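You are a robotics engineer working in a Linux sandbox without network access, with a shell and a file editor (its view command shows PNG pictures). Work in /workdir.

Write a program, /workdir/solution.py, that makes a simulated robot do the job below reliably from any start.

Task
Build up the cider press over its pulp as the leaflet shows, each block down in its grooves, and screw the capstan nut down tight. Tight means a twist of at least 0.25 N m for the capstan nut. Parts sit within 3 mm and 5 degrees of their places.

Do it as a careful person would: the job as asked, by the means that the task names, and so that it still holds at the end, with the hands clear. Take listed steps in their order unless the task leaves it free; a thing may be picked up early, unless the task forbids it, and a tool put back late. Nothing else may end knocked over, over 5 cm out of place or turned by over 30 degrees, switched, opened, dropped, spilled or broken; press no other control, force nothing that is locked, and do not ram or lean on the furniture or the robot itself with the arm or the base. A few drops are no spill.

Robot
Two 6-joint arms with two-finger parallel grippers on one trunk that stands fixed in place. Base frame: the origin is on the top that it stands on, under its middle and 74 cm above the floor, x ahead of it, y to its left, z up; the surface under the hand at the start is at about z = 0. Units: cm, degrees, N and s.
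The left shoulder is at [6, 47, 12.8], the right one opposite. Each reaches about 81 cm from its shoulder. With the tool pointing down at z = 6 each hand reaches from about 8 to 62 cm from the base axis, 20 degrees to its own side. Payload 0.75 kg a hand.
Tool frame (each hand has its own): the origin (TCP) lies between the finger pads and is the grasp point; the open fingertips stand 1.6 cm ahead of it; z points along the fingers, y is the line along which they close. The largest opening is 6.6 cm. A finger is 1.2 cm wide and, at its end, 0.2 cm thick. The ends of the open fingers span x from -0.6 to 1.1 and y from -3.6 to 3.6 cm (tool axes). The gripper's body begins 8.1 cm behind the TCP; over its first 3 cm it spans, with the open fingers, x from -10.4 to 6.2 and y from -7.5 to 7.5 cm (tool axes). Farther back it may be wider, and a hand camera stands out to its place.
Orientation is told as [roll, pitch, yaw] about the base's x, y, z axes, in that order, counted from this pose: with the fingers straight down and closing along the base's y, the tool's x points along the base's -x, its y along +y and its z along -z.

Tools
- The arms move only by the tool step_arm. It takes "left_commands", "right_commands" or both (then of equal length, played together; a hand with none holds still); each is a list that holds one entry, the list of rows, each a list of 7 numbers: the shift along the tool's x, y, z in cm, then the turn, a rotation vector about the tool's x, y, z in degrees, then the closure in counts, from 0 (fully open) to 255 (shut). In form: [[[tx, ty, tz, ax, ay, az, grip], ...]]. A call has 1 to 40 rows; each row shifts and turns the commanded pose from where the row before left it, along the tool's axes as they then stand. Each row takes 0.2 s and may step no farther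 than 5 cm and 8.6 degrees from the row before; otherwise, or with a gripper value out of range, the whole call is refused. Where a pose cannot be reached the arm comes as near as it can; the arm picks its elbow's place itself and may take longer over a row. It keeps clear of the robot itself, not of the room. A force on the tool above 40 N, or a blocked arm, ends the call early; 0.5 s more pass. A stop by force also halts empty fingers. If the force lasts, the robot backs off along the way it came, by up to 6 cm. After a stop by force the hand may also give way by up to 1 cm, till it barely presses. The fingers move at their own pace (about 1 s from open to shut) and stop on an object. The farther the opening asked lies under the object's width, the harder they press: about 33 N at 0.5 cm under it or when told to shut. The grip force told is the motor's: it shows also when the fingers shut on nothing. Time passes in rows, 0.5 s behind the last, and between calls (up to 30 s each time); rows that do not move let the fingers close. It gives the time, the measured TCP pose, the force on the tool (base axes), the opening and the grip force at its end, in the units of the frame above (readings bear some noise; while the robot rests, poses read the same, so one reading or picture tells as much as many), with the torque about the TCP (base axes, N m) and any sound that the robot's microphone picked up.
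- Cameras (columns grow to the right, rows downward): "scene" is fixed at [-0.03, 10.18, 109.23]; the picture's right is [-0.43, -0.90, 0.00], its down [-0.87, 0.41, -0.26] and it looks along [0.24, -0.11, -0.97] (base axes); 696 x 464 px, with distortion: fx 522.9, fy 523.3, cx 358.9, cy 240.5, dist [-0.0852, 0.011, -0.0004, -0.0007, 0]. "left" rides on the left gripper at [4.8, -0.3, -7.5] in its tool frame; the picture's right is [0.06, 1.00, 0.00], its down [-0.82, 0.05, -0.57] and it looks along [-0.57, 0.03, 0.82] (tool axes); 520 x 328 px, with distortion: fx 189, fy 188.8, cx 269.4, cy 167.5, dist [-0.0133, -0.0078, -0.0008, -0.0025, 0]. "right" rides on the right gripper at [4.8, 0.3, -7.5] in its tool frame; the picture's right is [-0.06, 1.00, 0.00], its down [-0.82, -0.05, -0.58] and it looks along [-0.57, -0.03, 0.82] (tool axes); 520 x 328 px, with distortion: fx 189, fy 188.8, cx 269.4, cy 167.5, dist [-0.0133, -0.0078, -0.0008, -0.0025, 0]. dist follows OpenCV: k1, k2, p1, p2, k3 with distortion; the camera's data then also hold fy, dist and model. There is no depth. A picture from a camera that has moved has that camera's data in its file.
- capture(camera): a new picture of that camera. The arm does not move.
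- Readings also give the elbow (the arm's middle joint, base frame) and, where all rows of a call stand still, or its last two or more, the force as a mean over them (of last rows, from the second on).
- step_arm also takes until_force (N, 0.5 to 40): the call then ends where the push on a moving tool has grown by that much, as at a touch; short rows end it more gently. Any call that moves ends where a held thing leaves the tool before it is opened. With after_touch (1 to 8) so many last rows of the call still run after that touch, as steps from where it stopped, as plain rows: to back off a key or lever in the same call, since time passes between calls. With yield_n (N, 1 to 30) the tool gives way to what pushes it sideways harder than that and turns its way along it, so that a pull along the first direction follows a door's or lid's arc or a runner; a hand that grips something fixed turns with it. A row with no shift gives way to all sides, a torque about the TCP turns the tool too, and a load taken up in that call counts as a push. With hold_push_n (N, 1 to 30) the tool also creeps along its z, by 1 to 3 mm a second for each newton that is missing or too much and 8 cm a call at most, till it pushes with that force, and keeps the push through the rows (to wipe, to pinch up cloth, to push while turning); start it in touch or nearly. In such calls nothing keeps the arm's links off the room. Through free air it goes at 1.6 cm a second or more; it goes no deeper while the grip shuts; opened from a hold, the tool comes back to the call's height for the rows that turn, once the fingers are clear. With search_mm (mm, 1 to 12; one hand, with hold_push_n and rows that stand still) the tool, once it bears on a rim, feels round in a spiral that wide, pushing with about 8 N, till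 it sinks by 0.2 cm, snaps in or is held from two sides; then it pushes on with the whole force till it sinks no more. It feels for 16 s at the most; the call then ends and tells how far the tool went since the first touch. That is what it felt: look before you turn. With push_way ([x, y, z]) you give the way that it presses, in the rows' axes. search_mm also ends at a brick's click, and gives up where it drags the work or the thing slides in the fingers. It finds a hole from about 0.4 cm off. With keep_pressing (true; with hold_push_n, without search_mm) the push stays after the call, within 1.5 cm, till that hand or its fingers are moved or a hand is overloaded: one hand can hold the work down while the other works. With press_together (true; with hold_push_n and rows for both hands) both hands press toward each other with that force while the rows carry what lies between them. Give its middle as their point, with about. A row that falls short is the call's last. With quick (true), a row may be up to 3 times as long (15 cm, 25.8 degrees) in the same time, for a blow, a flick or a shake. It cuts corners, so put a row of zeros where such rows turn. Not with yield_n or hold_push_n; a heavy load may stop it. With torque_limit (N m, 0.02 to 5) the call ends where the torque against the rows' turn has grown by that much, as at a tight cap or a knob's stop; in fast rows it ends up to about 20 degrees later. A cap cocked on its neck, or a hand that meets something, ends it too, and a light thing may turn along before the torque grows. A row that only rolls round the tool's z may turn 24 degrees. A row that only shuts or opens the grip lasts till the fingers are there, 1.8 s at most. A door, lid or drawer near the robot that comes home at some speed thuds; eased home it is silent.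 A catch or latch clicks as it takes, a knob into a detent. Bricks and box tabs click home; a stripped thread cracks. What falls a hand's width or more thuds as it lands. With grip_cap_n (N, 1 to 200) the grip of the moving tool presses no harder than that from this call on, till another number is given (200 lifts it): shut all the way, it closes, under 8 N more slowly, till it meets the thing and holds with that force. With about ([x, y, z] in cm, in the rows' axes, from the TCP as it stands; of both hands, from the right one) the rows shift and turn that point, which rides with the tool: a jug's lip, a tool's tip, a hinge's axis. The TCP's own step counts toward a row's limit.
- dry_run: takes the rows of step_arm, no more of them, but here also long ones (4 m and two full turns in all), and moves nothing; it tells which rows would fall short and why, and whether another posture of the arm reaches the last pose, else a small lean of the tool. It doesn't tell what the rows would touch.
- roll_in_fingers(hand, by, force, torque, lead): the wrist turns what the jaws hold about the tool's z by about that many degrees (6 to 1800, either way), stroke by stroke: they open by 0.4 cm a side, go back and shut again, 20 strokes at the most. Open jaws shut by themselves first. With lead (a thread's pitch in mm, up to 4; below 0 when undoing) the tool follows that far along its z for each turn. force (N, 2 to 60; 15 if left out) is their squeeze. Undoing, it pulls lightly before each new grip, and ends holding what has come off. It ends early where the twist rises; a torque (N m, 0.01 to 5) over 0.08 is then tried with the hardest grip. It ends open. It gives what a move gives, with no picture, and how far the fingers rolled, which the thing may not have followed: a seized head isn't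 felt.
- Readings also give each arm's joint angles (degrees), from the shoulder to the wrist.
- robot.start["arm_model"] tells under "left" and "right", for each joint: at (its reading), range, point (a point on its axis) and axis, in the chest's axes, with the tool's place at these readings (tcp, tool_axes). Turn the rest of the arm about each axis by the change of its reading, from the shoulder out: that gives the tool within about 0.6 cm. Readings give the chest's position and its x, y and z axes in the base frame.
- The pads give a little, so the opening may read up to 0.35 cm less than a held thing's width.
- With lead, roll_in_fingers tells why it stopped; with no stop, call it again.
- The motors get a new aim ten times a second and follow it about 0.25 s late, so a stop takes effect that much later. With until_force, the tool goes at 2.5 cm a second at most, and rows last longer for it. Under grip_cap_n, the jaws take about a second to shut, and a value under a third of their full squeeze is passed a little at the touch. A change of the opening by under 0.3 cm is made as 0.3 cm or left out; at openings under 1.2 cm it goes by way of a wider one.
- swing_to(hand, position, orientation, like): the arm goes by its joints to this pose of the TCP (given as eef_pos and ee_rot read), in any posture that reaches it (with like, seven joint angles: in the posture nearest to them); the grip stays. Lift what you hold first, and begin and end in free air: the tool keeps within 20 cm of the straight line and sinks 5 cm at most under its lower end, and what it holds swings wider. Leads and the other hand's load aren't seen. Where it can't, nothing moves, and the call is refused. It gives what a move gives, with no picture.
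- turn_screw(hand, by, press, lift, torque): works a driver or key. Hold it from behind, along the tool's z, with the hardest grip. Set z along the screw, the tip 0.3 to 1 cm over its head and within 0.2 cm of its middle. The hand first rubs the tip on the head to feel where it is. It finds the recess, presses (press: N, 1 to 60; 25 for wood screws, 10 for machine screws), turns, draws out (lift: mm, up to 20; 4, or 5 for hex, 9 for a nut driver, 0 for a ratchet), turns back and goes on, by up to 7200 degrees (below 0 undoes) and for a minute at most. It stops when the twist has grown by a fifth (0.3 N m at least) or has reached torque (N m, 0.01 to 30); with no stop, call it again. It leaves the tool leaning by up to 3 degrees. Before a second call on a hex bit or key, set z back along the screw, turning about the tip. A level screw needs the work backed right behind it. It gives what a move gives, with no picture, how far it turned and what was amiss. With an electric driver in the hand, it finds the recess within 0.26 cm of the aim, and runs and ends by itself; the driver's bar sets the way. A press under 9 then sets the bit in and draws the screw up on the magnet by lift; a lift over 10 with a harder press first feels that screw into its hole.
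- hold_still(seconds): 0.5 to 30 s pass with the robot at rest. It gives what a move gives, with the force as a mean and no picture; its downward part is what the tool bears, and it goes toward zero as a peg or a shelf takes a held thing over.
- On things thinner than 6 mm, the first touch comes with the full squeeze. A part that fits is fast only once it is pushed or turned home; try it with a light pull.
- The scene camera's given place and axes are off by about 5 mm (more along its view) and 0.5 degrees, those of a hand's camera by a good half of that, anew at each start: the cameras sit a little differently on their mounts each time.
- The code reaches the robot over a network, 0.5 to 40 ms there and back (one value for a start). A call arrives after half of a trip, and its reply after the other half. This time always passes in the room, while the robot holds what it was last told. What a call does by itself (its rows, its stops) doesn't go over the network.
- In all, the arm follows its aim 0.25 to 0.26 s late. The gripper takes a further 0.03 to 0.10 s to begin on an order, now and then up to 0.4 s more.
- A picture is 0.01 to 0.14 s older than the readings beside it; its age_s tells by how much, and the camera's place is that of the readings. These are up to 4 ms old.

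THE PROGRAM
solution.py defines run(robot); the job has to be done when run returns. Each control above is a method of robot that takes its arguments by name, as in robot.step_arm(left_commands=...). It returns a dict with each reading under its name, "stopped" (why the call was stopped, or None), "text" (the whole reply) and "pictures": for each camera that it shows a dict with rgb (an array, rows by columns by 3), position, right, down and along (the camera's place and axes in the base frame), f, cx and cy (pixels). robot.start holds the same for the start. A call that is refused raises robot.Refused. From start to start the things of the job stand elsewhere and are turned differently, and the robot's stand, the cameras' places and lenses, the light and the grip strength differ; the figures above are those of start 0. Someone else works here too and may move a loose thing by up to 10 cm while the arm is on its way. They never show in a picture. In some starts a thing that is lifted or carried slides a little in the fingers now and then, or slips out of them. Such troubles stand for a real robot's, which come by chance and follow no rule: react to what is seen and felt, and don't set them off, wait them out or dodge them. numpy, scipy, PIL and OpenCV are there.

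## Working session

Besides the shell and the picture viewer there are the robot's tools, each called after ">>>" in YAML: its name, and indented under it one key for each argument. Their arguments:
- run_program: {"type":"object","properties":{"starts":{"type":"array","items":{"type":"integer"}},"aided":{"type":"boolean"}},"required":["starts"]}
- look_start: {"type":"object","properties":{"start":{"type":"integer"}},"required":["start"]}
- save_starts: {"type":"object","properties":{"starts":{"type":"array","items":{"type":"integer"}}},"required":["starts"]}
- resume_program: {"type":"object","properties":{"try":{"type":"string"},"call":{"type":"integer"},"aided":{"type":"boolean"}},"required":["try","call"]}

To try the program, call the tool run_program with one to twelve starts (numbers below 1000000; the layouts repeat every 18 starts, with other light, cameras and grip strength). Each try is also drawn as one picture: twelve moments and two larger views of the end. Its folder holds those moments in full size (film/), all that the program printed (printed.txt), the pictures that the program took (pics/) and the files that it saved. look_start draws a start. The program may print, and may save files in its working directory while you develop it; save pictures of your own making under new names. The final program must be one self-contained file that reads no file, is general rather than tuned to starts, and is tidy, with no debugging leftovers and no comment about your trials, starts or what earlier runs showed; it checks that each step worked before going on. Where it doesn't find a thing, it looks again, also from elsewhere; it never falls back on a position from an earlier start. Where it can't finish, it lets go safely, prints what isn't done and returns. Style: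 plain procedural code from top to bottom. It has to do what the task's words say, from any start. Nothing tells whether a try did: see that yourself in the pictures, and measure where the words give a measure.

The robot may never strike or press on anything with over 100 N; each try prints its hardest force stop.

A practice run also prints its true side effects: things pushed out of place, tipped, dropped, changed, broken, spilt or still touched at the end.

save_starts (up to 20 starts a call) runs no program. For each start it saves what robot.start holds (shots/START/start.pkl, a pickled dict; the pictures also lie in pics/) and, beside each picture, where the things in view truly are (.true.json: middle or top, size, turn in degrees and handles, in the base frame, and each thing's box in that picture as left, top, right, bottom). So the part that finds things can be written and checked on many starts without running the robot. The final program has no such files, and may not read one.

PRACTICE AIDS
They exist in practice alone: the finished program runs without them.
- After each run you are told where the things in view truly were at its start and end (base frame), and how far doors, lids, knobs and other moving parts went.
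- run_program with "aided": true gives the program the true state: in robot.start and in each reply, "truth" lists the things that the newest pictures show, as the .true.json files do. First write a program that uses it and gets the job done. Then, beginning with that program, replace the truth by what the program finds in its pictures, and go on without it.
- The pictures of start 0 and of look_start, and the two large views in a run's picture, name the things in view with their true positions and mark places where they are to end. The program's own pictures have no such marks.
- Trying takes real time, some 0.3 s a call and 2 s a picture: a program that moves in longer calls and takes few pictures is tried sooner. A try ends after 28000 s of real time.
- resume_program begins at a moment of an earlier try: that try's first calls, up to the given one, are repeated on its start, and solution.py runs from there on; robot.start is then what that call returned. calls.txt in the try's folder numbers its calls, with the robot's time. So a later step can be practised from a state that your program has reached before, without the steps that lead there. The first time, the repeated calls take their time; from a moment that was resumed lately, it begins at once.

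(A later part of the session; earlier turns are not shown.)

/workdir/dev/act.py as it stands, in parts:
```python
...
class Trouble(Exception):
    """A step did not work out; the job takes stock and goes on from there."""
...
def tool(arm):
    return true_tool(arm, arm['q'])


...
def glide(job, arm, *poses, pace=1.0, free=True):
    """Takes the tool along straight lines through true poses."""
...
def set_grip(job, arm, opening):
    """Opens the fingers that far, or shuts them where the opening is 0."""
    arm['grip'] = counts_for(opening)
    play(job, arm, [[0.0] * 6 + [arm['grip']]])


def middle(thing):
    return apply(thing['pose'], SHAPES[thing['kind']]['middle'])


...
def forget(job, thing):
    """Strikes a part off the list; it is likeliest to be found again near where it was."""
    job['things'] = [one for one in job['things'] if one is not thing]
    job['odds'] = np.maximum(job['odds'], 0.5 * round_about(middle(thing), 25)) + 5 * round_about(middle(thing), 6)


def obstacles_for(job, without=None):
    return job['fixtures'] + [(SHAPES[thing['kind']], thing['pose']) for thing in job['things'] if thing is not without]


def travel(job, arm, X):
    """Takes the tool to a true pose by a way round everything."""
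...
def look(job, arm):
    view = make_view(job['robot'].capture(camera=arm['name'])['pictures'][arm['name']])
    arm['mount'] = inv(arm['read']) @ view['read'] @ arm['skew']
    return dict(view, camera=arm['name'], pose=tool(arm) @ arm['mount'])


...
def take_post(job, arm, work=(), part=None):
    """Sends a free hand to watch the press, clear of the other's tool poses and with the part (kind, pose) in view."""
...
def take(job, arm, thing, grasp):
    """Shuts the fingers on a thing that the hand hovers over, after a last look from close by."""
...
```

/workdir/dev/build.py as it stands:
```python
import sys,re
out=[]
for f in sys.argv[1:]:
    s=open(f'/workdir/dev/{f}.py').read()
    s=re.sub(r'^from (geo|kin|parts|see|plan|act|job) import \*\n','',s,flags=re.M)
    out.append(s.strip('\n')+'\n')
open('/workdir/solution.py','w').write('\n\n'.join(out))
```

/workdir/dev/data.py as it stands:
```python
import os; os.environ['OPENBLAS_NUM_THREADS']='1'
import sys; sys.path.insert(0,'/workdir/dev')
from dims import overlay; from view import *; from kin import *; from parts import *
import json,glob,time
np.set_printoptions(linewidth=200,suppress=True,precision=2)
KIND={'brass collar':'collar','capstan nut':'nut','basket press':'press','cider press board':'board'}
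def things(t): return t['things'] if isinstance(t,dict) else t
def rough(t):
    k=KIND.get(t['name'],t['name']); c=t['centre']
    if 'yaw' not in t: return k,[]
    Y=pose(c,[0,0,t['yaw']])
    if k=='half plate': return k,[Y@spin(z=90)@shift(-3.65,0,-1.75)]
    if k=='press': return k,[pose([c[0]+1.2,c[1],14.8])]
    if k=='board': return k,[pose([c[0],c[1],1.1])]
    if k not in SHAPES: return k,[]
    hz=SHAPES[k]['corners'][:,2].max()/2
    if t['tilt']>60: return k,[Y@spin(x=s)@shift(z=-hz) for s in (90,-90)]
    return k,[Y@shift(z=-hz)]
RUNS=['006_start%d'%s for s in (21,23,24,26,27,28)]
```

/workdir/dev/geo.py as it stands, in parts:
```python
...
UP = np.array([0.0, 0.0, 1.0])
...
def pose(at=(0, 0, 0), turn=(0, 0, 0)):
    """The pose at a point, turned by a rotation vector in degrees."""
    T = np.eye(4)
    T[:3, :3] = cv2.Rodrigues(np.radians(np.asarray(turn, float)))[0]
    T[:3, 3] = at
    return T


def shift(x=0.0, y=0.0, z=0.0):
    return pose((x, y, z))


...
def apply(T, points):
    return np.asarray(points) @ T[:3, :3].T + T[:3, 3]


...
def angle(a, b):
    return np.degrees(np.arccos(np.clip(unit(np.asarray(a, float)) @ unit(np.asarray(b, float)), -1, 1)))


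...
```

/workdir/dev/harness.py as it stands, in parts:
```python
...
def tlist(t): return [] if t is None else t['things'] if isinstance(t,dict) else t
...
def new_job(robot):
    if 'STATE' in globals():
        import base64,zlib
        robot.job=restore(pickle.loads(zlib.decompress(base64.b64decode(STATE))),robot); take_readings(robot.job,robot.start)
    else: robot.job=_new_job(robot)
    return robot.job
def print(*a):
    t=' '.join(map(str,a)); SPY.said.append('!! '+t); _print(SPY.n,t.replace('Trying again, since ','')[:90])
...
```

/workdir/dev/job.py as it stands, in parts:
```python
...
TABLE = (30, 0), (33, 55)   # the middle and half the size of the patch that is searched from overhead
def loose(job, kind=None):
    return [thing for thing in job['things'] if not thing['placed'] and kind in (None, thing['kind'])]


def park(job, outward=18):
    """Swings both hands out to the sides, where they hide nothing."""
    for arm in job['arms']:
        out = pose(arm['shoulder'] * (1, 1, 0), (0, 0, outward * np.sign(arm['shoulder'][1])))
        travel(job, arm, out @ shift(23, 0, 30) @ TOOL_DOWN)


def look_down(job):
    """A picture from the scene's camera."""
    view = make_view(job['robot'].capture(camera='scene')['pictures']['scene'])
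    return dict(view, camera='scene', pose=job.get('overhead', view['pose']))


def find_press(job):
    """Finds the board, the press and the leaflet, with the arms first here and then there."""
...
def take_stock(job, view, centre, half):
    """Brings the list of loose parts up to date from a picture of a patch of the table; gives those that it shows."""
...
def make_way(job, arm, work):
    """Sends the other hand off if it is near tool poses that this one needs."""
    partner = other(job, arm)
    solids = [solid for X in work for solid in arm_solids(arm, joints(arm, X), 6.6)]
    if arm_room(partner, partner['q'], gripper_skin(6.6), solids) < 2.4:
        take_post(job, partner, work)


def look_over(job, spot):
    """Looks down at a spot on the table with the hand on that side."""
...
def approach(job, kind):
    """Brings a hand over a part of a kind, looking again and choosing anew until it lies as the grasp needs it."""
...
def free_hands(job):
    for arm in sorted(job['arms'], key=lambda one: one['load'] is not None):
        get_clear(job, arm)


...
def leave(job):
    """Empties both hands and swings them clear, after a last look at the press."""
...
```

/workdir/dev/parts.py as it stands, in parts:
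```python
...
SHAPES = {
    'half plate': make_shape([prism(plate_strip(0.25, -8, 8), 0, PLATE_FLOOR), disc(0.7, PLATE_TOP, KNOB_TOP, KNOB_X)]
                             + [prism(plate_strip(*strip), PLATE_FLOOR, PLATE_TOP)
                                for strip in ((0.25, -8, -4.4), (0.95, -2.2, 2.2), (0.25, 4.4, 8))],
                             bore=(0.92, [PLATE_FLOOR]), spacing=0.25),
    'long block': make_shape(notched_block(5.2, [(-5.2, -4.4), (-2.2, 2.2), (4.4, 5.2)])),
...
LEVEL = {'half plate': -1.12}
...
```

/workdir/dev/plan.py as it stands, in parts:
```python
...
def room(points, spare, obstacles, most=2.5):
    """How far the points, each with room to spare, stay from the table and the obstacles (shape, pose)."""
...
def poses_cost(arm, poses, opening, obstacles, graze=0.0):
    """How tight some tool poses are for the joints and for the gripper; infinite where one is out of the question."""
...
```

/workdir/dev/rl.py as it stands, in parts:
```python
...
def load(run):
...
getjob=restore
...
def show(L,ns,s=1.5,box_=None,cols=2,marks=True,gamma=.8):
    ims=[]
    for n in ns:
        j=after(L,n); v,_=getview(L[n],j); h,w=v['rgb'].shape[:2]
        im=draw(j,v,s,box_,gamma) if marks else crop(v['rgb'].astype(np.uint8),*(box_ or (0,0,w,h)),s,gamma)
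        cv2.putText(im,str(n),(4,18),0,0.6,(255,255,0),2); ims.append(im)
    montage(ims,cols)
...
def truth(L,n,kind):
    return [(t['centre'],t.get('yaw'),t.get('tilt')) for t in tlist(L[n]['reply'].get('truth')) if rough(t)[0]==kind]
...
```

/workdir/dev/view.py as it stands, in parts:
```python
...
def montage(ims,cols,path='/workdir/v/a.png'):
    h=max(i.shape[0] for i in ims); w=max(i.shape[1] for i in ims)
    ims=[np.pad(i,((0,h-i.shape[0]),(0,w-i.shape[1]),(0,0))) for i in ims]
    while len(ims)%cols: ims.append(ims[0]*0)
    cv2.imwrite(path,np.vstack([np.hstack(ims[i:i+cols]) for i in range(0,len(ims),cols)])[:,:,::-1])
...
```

```bash
cd /workdir/dev; export OPENBLAS_NUM_THREADS=1; cat > q3.py <<'E'
from rl import *
for d in sorted(glob.glob('/workdir/runs/02[0-9]_start*')):
    try: L=load(os.path.basename(d))
    except Exception: continue
    for e in L[1:]:
        if any('slipped' in t for t in e['said']):
            n=e['n']-1; p=L[n]; j=p['job']; a=[a for a in j['arms'] if a['load'] is not None][0]; th=j['things'][a['load']]
            g=max(x['n'] for x in L[:n] if 'set_grip' in x['stack'] and 'take' in x['stack'])
            nxt=next((truth(L,m,th['kind']) for m in range(n+1,min(n+12,len(L))) if L[m]['call']=='capture' and truth(L,m,th['kind'])),None)
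            print(os.path.basename(d),n,th['kind'],[f for f in p['stack'] if f not in('next_step','bring','play','drive')],'dt %.1f'%(p['reply']['t']-L[g]['reply']['t']),'from',middle(th).round(1),'tcp',p['reply'][a['name']+'_eef_pos'],'now',truth(L,n,th['kind']),'later',nxt,p['reply']['stopped'],[ (k,v) for k,v in p['reply'].items() if 'sound' in k])
E
python3 q3.py | cut -c1-520; python3 - <<'E'
from rl import *
L=load('023:56')
for t in tlist(L[440]['reply']['truth']): print(t)
print(L[46]['reply'].keys())
E
```

```text
{'name': 'half plate', 'centre': [30.9, 1.0, 15.5], 'size': [14.1, 6.8, 3.5], 'yaw': 86.0, 'tilt': 0, 'foot_top_z': [13.7, 17.2]}
{'name': 'half plate', 'centre': [38.2, 0.6, 15.4], 'size': [14.1, 6.8, 3.5], 'yaw': -94.0, 'tilt': 0, 'foot_top_z': [13.7, 17.2]}
{'name': 'long block', 'centre': [34.4, -2.5, 16.3], 'size': [10.4, 2.0, 2.6], 'yaw': -4.0, 'tilt': 0, 'foot_top_z': [15.0, 17.6]}
{'name': 'long block', 'centre': [34.9, 4.1, 16.3], 'size': [10.4, 2.0, 2.6], 'yaw': -4.0, 'tilt': 0, 'foot_top_z': [15.0, 17.6]}
{'name': 'dark block', 'centre': [31.4, 0.9, 18.3], 'size': [9.6, 2.0, 2.6], 'yaw': 86.0, 'tilt': 0, 'foot_top_z': [17.0, 19.6]}
{'name': 'dark block', 'centre': [38.0, 0.5, 18.3], 'size': [9.6, 2.0, 2.6], 'yaw': 86.0, 'tilt': 0, 'foot_top_z': [17.0, 19.6]}
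{'name': 'thrust bar', 'centre': [34.5, 0.8, 19.7], 'size': [9.2, 2.8, 1.2], 'yaw': 176.0, 'tilt': 0, 'foot_top_z': [19.1, 20.3]}
{'name': 'brass collar', 'centre': [34.6, 0.8, 20.6], 'size': [3.4, 3.2, 0.6], 'yaw': 154.0, 'tilt': 0, 'foot_top_z': [20.3, 20.9]}
{'name': 'capstan nut', 'centre': [34.6, 0.7, 22.1], 'size': [5.8, 5.8, 2.4], 'yaw': -165.0, 'tilt': 0, 'foot_top_z': [20.9, 23.3]}
{'name': 'basket press', 'centre': [33.4, 0.8, 11.9], 'size': [19.6, 22.0, 21.6], 'yaw': -94.0, 'tilt': 0, 'foot_top_z': [1.1, 22.7]}
{'name': 'cider press board', 'centre': [34.0, 0.5, 1.3], 'size': [80.0, 30.0, 2.5], 'yaw': -90.0, 'tilt': 0, 'foot_top_z': [0.0, 2.5]}
{'name': 'cider press leaflet', 'centre': [63.0, 10.9, 13.3], 'size': [42.0, 19.3, 26.5], 'yaw': -92.0, 'tilt': 0, 'foot_top_z': [0.0, 26.5]}
dict_keys(['stopped', 'text', 't', 'left_eef_pos', 'left_ee_rot', 'left_contact_force', 'left_ft_torque', 'left_opening', 'left_grasp_force', 'left_joint angles', 'left_elbow', 'right_eef_pos', 'right_ee_rot', 'right_contact_force', 'right_ft_torque', 'right_opening', 'right_grasp_force', 'right_joint angles', 'right_elbow', "left joints allow a turn about the tool's z of", 'chest position', 'chest axes', 'stopped in row 6 (left hand)', 'truth', 'pictures'])Traceback (most recent call last):
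  File "/workdir/dev/q3.py", line 8, in <module>
    g=max(x['n'] for x in L[:n] if 'set_grip' in x['stack'] and 'take' in x['stack'])
ValueError: max() iterable argument is empty
```

```bash
cd /workdir/dev; export OPENBLAS_NUM_THREADS=1; sed -i "s/g=max(x\['n'\] for x in L\[:n\] if 'set_grip' in x\['stack'\] and 'take' in x\['stack'\])/g=max(x['n'] for x in L[:n] if 'set_grip' in x['stack'])/" q3.py;  python3 q3.py | cut -c1-560
```

```text
021_start42 73 long block ['pick', 'glide'] dt 2.2 from [ 25.4 -14.2   2.4] tcp [21.41, -14.12, 8.08] now [([23.8, -14.4, 2.4], 11.0, 0), ([49.3, -26.0, 2.4], -163.0, 12)] later [([23.8, -14.4, 2.4], 11.0, 0), ([49.3, -26.0, 2.4], -163.0, 12)] stopped in row 6 (right hand): the held thing left the tool; the commanded pose is now the measured one []
021_start42 265 collar ['pick', 'glide'] dt 2.1 from [ 39.1 -29.8   2.5] tcp [38.37, -29.14, 7.82] now [([37.9, -30.7, 2.4], -88.0, 0)] later [([37.9, -30.7, 2.4], -88.0, 0)] stopped in row 6 (right hand): the held thing left the tool; the commanded pose is now the measured one []
021_start42 305 nut ['insert', 'travel'] dt 24.0 from [17.8 -2.2  5.8] tcp [22.1, -7.08, 23.27] now [([12.3, -7.1, 1.2], -166.0, 180)] later [([12.3, -7.1, 1.2], -166.0, 180)] stopped in row 8 (right hand): the held thing left the tool; the commanded pose is now the measured one []
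023_start56 46 half plate ['insert', 'travel'] dt 9.7 from [39.2 22.6  6.9] tcp [46.71, 15.93, 19.02] now [([30.3, 0.5, 15.5], 90.0, 0), ([46.4, 19.2, 2.9], -97.0, 0)] later [([30.3, 0.5, 15.5], 90.0, 0), ([46.4, 19.2, 2.9], -97.0, 0)] stopped in row 6 (left hand): the held thing left the tool; the commanded pose is now the measured one []
023_start57 43 half plate ['insert', 'travel'] dt 10.7 from [42.9 20.1  7. ] tcp [50.2, 21.17, 21.25] now [([30.2, 0.5, 15.5], 90.0, 0), ([49.1, 20.3, 2.9], -111.0, 0)] later [([30.2, 0.5, 15.5], 90.0, 0), ([49.1, 20.3, 2.9], -111.0, 0)] stopped in row 6 (left hand): the held thing left the tool; the commanded pose is now the measured one []
023_start62 128 long block ['glide'] dt 2.1 from [ 47.9 -27.3   2.5] tcp [47.48, -29.04, 8.69] now [([34.0, -2.8, 16.3], -180.0, 0), ([47.8, -28.0, 2.4], -125.0, 0)] later [([34.0, -2.8, 16.3], -180.0, 0), ([47.8, -28.0, 2.4], -125.0, 0)] stopped in row 6 (right hand): the held thing left the tool; the commanded pose is now the measured one []
023_start62 199 dark block ['insert', 'travel'] dt 7.5 from [ 47.1 -14.8   6.7] tcp [42.19, -9.94, 19.69] now [([16.5, -24.7, 1.9], -113.0, 13), ([42.6, -13.4, 5.9], -121.0, 90)] later [([16.5, -24.7, 1.9], -113.0, 13), ([42.6, -13.4, 5.9], -121.0, 90)] stopped in row 6 (right hand): the held thing left the tool; the commanded pose is now the measured one []
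023_start66 217 dark block ['glide'] dt 2.1 from [13.4  6.4  1.6] tcp [13.61, 3.99, 6.45] now [([13.5, 7.2, 1.3], 93.0, 0), ([30.7, 0.6, 18.3], -90.0, 0)] later [([13.5, 7.2, 1.3], 93.0, 0), ([30.7, 0.6, 18.3], -90.0, 0)] stopped in row 6 (left hand): the held thing left the tool; the commanded pose is now the measured one []
023_start71 299 collar ['insert', 'heave'] dt 30.2 from [34.4  1.4 23.7] tcp [33.14, -0.07, 23.95] now [([34.0, 0.6, 22.3], 113.0, 26)] later [([33.8, 0.8, 22.4], 107.0, 47)] None []
```

```bash
cd /workdir/dev; export OPENBLAS_NUM_THREADS=1; cat > q4.py <<'E'
from rl import *
def follow(L,a,b,kind):
    for e in L[a:b+1]:
        r=e['reply']; j=getjob(L[e['n']+1]['job'])
        for t in e['said']: print('   ',t)
        if e['call']=='capture' and L[e['n']+1]['call']=='capture': continue
        th=[t for t in j['things'] if t['kind']==kind and not t['placed']]
        x=''
        if e['call']=='step_arm':
            h=[k for k in e['args'] if 'commands' in k][0].split('_')[0]; x=f"{h[0]} {r[h+'_eef_pos']} op{r[h+'_opening']}"
        print(e['n'],'/'.join([f for f in e['stack'] if f not in ('next_step','bring','play','drive','look','<listcomp>')][:3]),x,'true',[t for t in truth(L,e['n'],kind)],'est',[(middle(t).round(2).tolist(),round(angle(t['pose'][:3,2],UP))) for t in th])
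if __name__=='__main__':
    L=load(sys.argv[1]); print(getjob(L[int(sys.argv[2])]['job'])['press']['pose'][:3,3].round(2)); follow(L,int(sys.argv[2]),int(sys.argv[3]),sys.argv[4])
E
python3 q4.py 023:71 242 300 collar | cut -c1-190; python3 - <<'E'
from rl import *
L=load('023:71'); show(L,[256,257,262,263],s=2.5,box_=(130,20,410,220),cols=2,marks=False)
E
```

```text
[34.35  1.3  14.8 ]
242 regard_load  true [([37.9, -30.6, 6.9], -90.0, 1)] est [([38.36, -29.79, 7.01], 7)]
243 insert/take_post/travel l [39.87, 11.23, 25.14] op6.58 true [([38.0, -30.6, 7.0], -90.0, 1)] est [([38.42, -29.77, 7.18], 7)]
244 insert/take_post/survey  true [([38.0, -30.6, 7.0], -90.0, 1)] est [([38.42, -29.77, 7.18], 7)]
245 insert/travel r [33.19, 0.61, 25.72] op3.3 true [([34.0, 0.4, 24.4], -76.0, 7)] est [([34.17, 1.34, 24.24], 1)]
247 insert/survey  true [([34.0, 0.4, 24.4], -76.0, 7)] est [([33.92, 1.52, 24.39], 5)]
248 insert/get_ready/line_up r [33.76, 0.3, 24.71] op3.3 true [([34.4, 0.0, 23.4], -76.0, 3)] est [([34.38, 1.23, 23.39], 0)]
249 insert/get_ready/line_up r [33.71, 0.25, 24.76] op3.3 true [([34.3, 0.0, 23.4], -77.0, 3)] est [([34.33, 1.18, 23.44], 0)]
251 insert/survey  true [([34.3, 0.0, 23.4], -77.0, 3)] est [([34.36, 1.13, 23.43], 3)]
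252 insert/get_ready/line_up r [33.6, 0.37, 24.82] op3.3 true [([34.2, 0.1, 23.5], -76.0, 3)] est [([34.24, 1.27, 23.5], 3)]
253 insert/get_ready/line_up r [33.67, 0.2, 24.98] op3.3 true [([34.3, 0.0, 23.6], -77.0, 3)] est [([34.31, 1.09, 23.65], 3)]
254 insert/get_ready/line_up r [33.69, 0.28, 25.07] op3.3 true [([34.3, 0.0, 23.7], -77.0, 3)] est [([34.34, 1.17, 23.75], 3)]
255 insert/heave r [33.61, 0.79, 23.71] op3.28 true [([34.2, 0.5, 22.4], -79.0, 31)] est [([34.26, 1.66, 22.37], 2)]
257 insert/survey  true [([34.2, 0.5, 22.4], -79.0, 31)] est [([34.24, 1.49, 22.55], 8)]
    0.22/0.25
258 insert/glide r [33.53, 0.74, 23.59] op3.3 true [([34.1, 0.5, 22.3], -79.0, 31)] est [([34.18, 1.45, 22.44], 10)]
259 let_go/relax r [33.52, 0.75, 23.59] op3.3 true [([34.1, 0.5, 22.3], -79.0, 30)] est [([34.17, 1.46, 22.44], 10)]
260 let_go/set_grip r [33.5, 0.76, 23.58] op4.18 true [([34.0, 0.5, 20.6], -74.0, 0)] est [([34.17, 1.46, 22.44], 10)]
261 let_go/draw_back/glide r [32.46, 0.5, 27.83] op4.18 true [([34.0, 0.5, 20.6], -74.0, 0)] est [([34.17, 1.46, 22.44], 10)]
263 check_place/survey  true [([34.0, 0.5, 20.6], -74.0, 0)] est [([34.21, 1.28, 22.16], 11)]
    !! Trying again, since the collar lies 0.1 cm beside and 1.7 cm over its place.
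    -> 0.14/1.68
264 approach/make_way/take_post r [39.8, -10.25, 24.5] op6.6 true [([34.0, 0.5, 20.6], -74.0, 0)] est [([34.21, 1.28, 22.16], 11)]
265 approach/make_way/take_post  true [([34.0, 0.5, 20.6], -74.0, 0)] est [([34.21, 1.28, 22.16], 11)]
266 approach/travel l [30.4, 0.14, 29.98] op5.78 true [([34.0, 0.5, 20.6], -74.0, 0)] est [([34.21, 1.28, 22.16], 11)]
267 approach/look_about  true [([34.0, 0.5, 20.6], -74.0, 0)] est [([33.26, 1.34, 21.98], 16)]
268 take/line_up/glide l [31.44, 0.73, 25.26] op5.78 true [([34.0, 0.5, 20.6], -74.0, 0)] est [([33.26, 1.34, 21.98], 16)]
269 take  true [([34.0, 0.5, 20.6], -74.0, 0)] est [([32.98, 1.58, 21.59], 16)]
270 take/line_up/glide l [32.07, 0.76, 22.64] op5.78 true [([34.0, 0.5, 20.6], -74.0, 0)] est [([32.98, 1.58, 21.59], 16)]
271 take/set_grip l [31.78, 0.66, 22.65] op0.0 true [([34.1, 0.5, 20.6], -43.0, 0)] est [([32.98, 1.58, 21.59], 16)]
    !! Trying again, since the fingers shut to 0.0 cm on the collar.
272 free_hands/get_clear/set_grip l [31.77, 0.66, 22.66] op2.99 true [([34.1, 0.5, 20.6], -44.0, 0)] est [([32.98, 1.58, 21.59], 16)]
273 free_hands/get_clear/draw_back l [29.75, 0.97, 26.81] op2.99 true [([34.1, 0.5, 20.6], -44.0, 0)] est [([32.98, 1.58, 21.59], 16)]
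274 approach/travel l [33.49, 3.78, 28.58] op5.8 true [([34.1, 0.5, 20.6], -44.0, 0)] est [([32.98, 1.58, 21.59], 16)]
275 approach/look_about  true [([34.1, 0.5, 20.6], -44.0, 0)] est [([34.25, 1.57, 21.89], 11)]
276 take/line_up/glide l [34.77, 2.18, 24.03] op5.8 true [([34.1, 0.5, 20.6], -44.0, 0)] est [([34.25, 1.57, 21.89], 11)]
277 take  true [([34.1, 0.5, 20.6], -44.0, 0)] est [([34.41, 1.56, 21.69], 11)]
278 take/line_up/glide l [34.83, 1.39, 21.48] op5.8 true [([34.1, 0.5, 20.6], -44.0, 0)] est [([34.41, 1.56, 21.69], 11)]
279 take/set_grip l [34.63, 1.4, 21.44] op3.26 true [([34.0, 0.6, 20.6], -38.0, 0)] est [([34.41, 1.56, 21.69], 11)]
280 glide l [34.64, 1.46, 25.16] op3.18 true [([33.9, 0.7, 24.2], -33.0, 0)] est [([34.26, 1.76, 25.39], 10)]
281 regard_load  true [([33.9, 0.7, 24.2], -33.0, 0)] est [([34.24, 1.66, 25.21], 11)]
282 insert/travel l [33.1, 0.39, 25.08] op3.16 true [([34.0, 0.5, 23.7], 103.0, 11)] est [([34.01, 1.31, 24.51], 1)]
284 insert/survey  true [([34.0, 0.5, 23.7], 103.0, 11)] est [([34.15, 1.3, 24.47], 1)]
285 insert/get_ready/line_up l [33.21, 0.39, 24.26] op3.16 true [([34.1, 0.5, 22.8], 105.0, 9)] est [([34.26, 1.34, 23.64], 0)]
286 insert/get_ready/line_up l [33.24, 0.43, 24.58] op3.16 true [([34.1, 0.5, 23.1], 106.0, 10)] est [([34.29, 1.39, 23.96], 1)]
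287 insert/get_ready/line_up l [33.29, 0.38, 24.35] op3.16 true [([34.2, 0.5, 22.9], 107.0, 10)] est [([34.34, 1.35, 23.72], 1)]
289 insert/survey  true [([34.2, 0.5, 22.9], 107.0, 10)] est [([34.35, 1.33, 23.76], 1)]
290 insert/get_ready/line_up l [33.23, 0.35, 23.86] op3.15 true [([34.1, 0.5, 22.3], 109.0, 12)] est [([34.29, 1.31, 23.26], 1)]
291 insert/get_ready/line_up l [33.23, 0.34, 23.88] op3.15 true [([34.1, 0.5, 22.4], 109.0, 13)] est [([34.29, 1.3, 23.28], 0)]
292 insert/get_ready/line_up l [33.23, 0.34, 24.07] op3.15 true [([34.1, 0.5, 22.6], 109.0, 13)] est [([34.29, 1.29, 23.48], 0)]
293 insert/get_ready/line_up l [33.24, 0.35, 24.12] op3.15 true [([34.1, 0.5, 22.6], 110.0, 13)] est [([34.31, 1.31, 23.53], 0)]
294 insert/get_ready/line_up l [33.22, 0.36, 24.14] op3.15 true [([34.1, 0.5, 22.6], 110.0, 12)] est [([34.29, 1.32, 23.55], 0)]
295 insert/get_ready/line_up l [33.35, 0.58, 24.29] op3.15 true [([34.3, 0.7, 22.8], 110.0, 12)] est [([34.42, 1.55, 23.7], 1)]
296 insert/get_ready/line_up l [33.39, 0.39, 24.29] op3.15 true [([34.3, 0.6, 22.8], 110.0, 12)] est [([34.46, 1.35, 23.7], 1)]
297 insert/get_ready/line_up l [33.18, 0.36, 23.81] op3.15 true [([34.1, 0.5, 22.3], 110.0, 15)] est [([34.24, 1.33, 23.22], 0)]
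298 insert/get_ready/line_up l [33.29, 0.48, 24.32] op3.15 true [([34.2, 0.6, 22.8], 111.0, 15)] est [([34.36, 1.44, 23.73], 1)]
299 insert/heave l [33.14, -0.07, 23.95] op2.06 true [([34.0, 0.6, 22.3], 113.0, 26)] est []
    !! Trying again, since the collar slipped out of the left hand.
300 free_hands/get_clear/set_grip l [32.76, -0.36, 24.3] op3.25 true [([33.8, 0.8, 22.4], 107.0, 47)] est []
```

View /workdir/v/a.png

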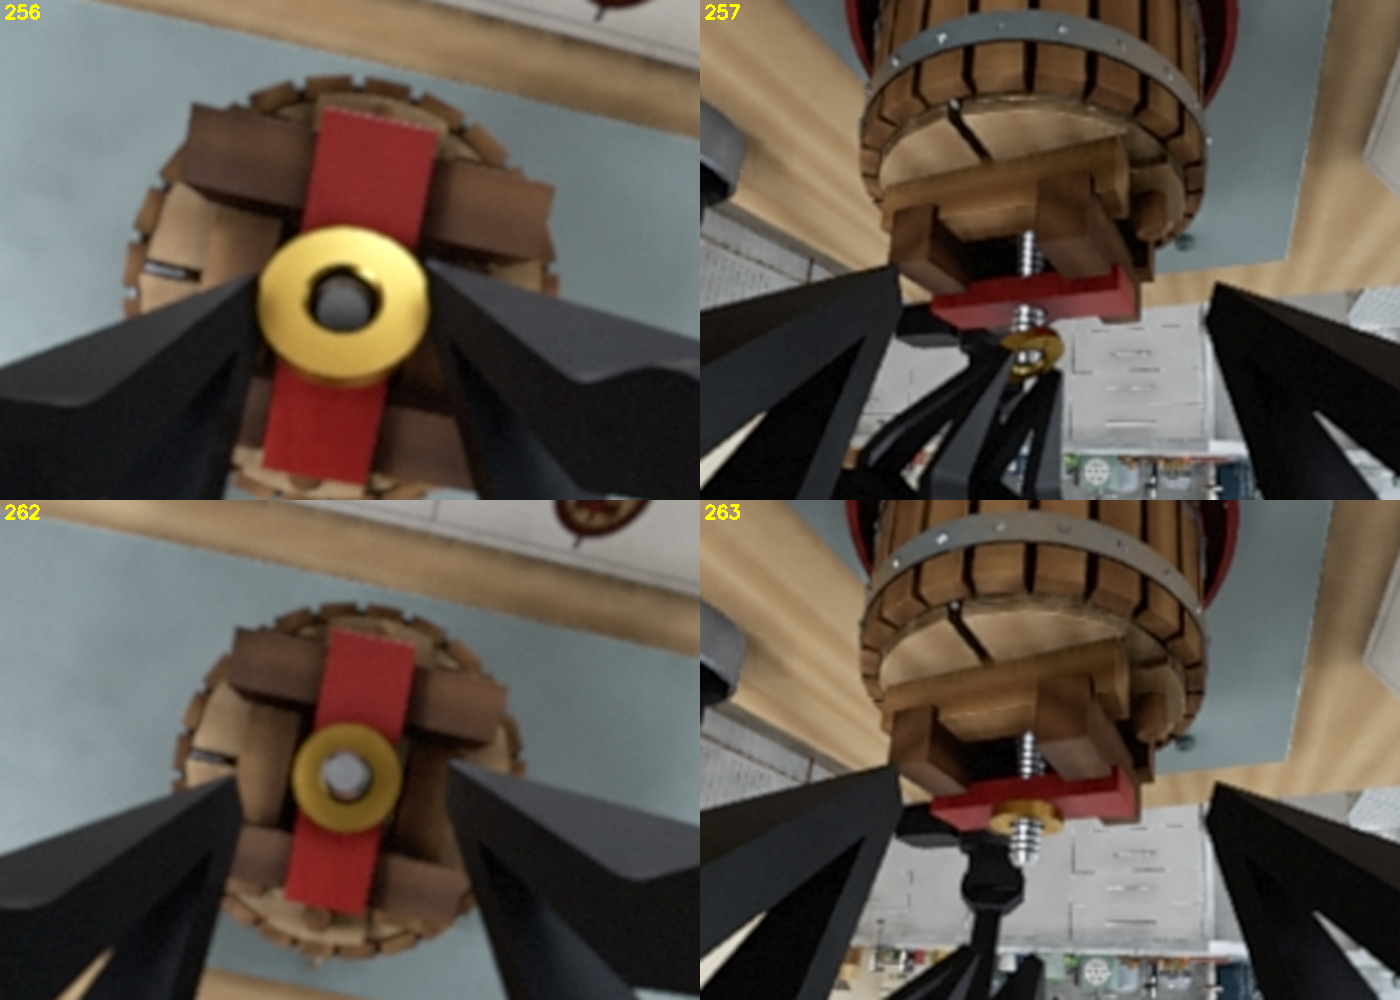

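```bash
cd /workdir/dev; export OPENBLAS_NUM_THREADS=1
python3 - <<'E'
import json,glob,collections
from rl import *
C=collections.defaultdict(list)
for d in sorted(glob.glob('/workdir/shots/*')):
    seen={}
    for f in glob.glob(d+'/**/*.true.json',recursive=True):
        j=json.load(open(f))
        for t in tlist(j): seen[t['name']]=t
    for n,t in seen.items():
        if n not in ('half plate','long block','dark block','thrust bar','brass collar','capstan nut','basket press','cider press board','cider press leaflet'): C[n].append((os.path.basename(d),t.get('centre'),t.get('size')))
for n,v in C.items(): print(n,len(v),v[:4])
C=collections.defaultdict(set)
for d in sorted(glob.glob('/workdir/runs/023*')):
    L=load(os.path.basename(d))
    for e in L:
        for t in tlist(e['reply'].get('truth')):
            if t['name'] not in ('half plate','long block','dark block','thrust bar','brass collar','capstan nut','basket press','cider press board','cider press leaflet'): C[t['name']].add((d[-2:],tuple(np.round(t.get('centre',t.get('top'))).tolist()),tuple(t.get('size',()))))
for n,v in C.items(): print(n,len(v),sorted(v)[:14])
E
```

```text
yellow t-shirt 2 [('5', [42.8, 60.9, 3.3], None), ('8', [42.8, 60.9, 3.3], None)]
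yellow t-shirt 13 [('56', (43.0, 61.0, 3.0), ()), ('57', (43.0, 61.0, 3.0), ()), ('59', (43.0, 61.0, 3.0), ()), ('62', (43.0, 61.0, 3.0), ()), ('63', (43.0, 61.0, 3.0), ()), ('64', (43.0, 56.0, 3.0), ()), ('65', (43.0, 61.0, 3.0), ()), ('66', (43.0, 61.0, 3.0), ()), ('68', (43.0, 61.0, 3.0), ()), ('69', (43.0, 61.0, 3.0), ()), ('70', (38.0, 61.0, 3.0), ()), ('71', (43.0, 61.0, 3.0), ()), ('71', (43.0, 62.0, 3.0), ())]
```

```bash
cd /workdir/dev; export OPENBLAS_NUM_THREADS=1; python3 - <<'E'
from rl import *
ims=[]
for s in (71,57,62,64,68,70):
    L=load(f'023:{s}'); e=next(e for e in L if e['call']=='capture'); ims.append(cv2.imread(e['file'])[:,:,::-1].copy())
montage([cv2.resize(i,None,fx=.75,fy=.75) for i in ims],3)
E
```

```text
(no output)
```

View /workdir/v/a.png

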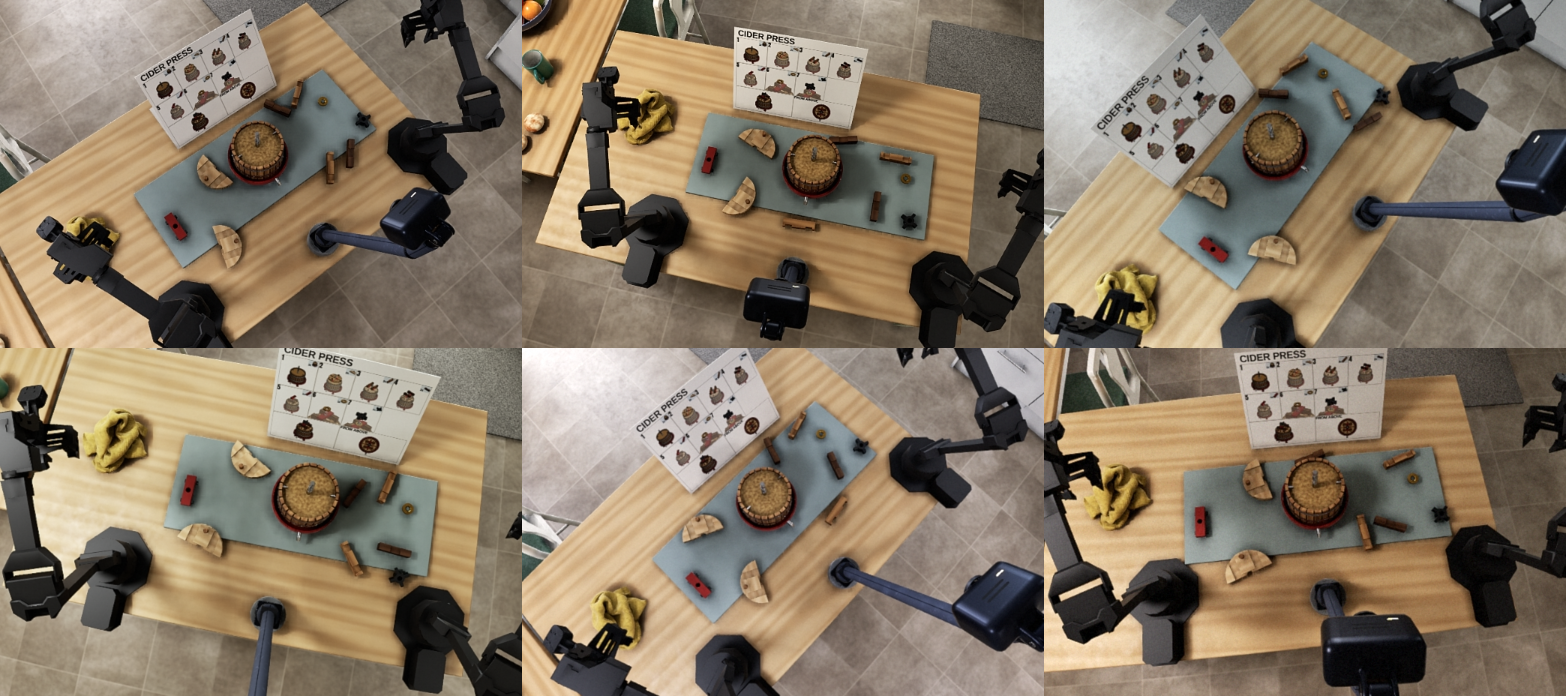

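```bash
cd /workdir/dev; cat > x7.py <<'E'
def drop(job,arm,rng):
    thing=arm['load']; kind=thing['kind']
    goal=job['press']['pose']@shift(0,0,12)
    X=tool(arm); side=np.sign(arm['shoulder'][1])
    to=np.r_[X[:2,3]+rng.uniform(0,0.45)*(job['press']['pose'][:2,3]-X[:2,3]),rng.uniform(15,23)]
    for k in range(40):
        Y=pose(to+rng.normal(0,0.1*k,3)*(1,1,0),rng.normal(0,[22,22,20]))@shift(*-X[:3,3])@X
        if poses_cost(arm,[Y],4,obstacles_for(job,thing))<1.5 and room(apply(Y@arm['hold'],SHAPES[kind]['corners']),np.full(len(SHAPES[kind]['corners']),1.0),obstacles_for(job,thing))>1: break
    make_way(job,arm,[Y]); travel(job,arm,Y)
    spot=middle(thing)*(1,1,0)+(0,0,2)
    arm['load']=None; set_grip(job,arm,6.6); forget(job,thing); job['robot'].hold_still(seconds=1)
    SPY.said.append('DROP '+kind)
    look(job,arm)
    for _ in range(2): look_over(job,spot+rng.normal(0,2,3)*(1,1,0))
def _run(robot):
    job=new_job(robot); find_press(job); rng=np.random.default_rng(int(abs(robot.start['left_eef_pos'][0])*1000))
    for arm in job['arms']: take_post(job,arm)
    kinds=list(rng.permutation(list(LEVEL)))+list(rng.permutation(list(LEVEL)))
    for n,kind in enumerate(kinds):
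        try:
            free_hands(job)
            if not loose(job,kind): continue
            job['troubles']=0
            arm,thing,grasp=approach(job,str(kind)); take(job,arm,thing,grasp)
            glide(job,arm,shift(z=1.5)@tool(arm),shift(z=4)@tool(arm))
            drop(job,arm,rng)
            if n%4==3: park(job); take_stock(job,look_down(job),*TABLE)
        except (Trouble,robot.Refused) as t: SPY.said.append('!! '+str(t))
        if time.process_time()>330: break
    leave(job)
def seek(job,kind): raise Trouble('lost '+kind)
E
python3 build.py geo kin parts see plan act job harness x7
```

```text
(no output)
```

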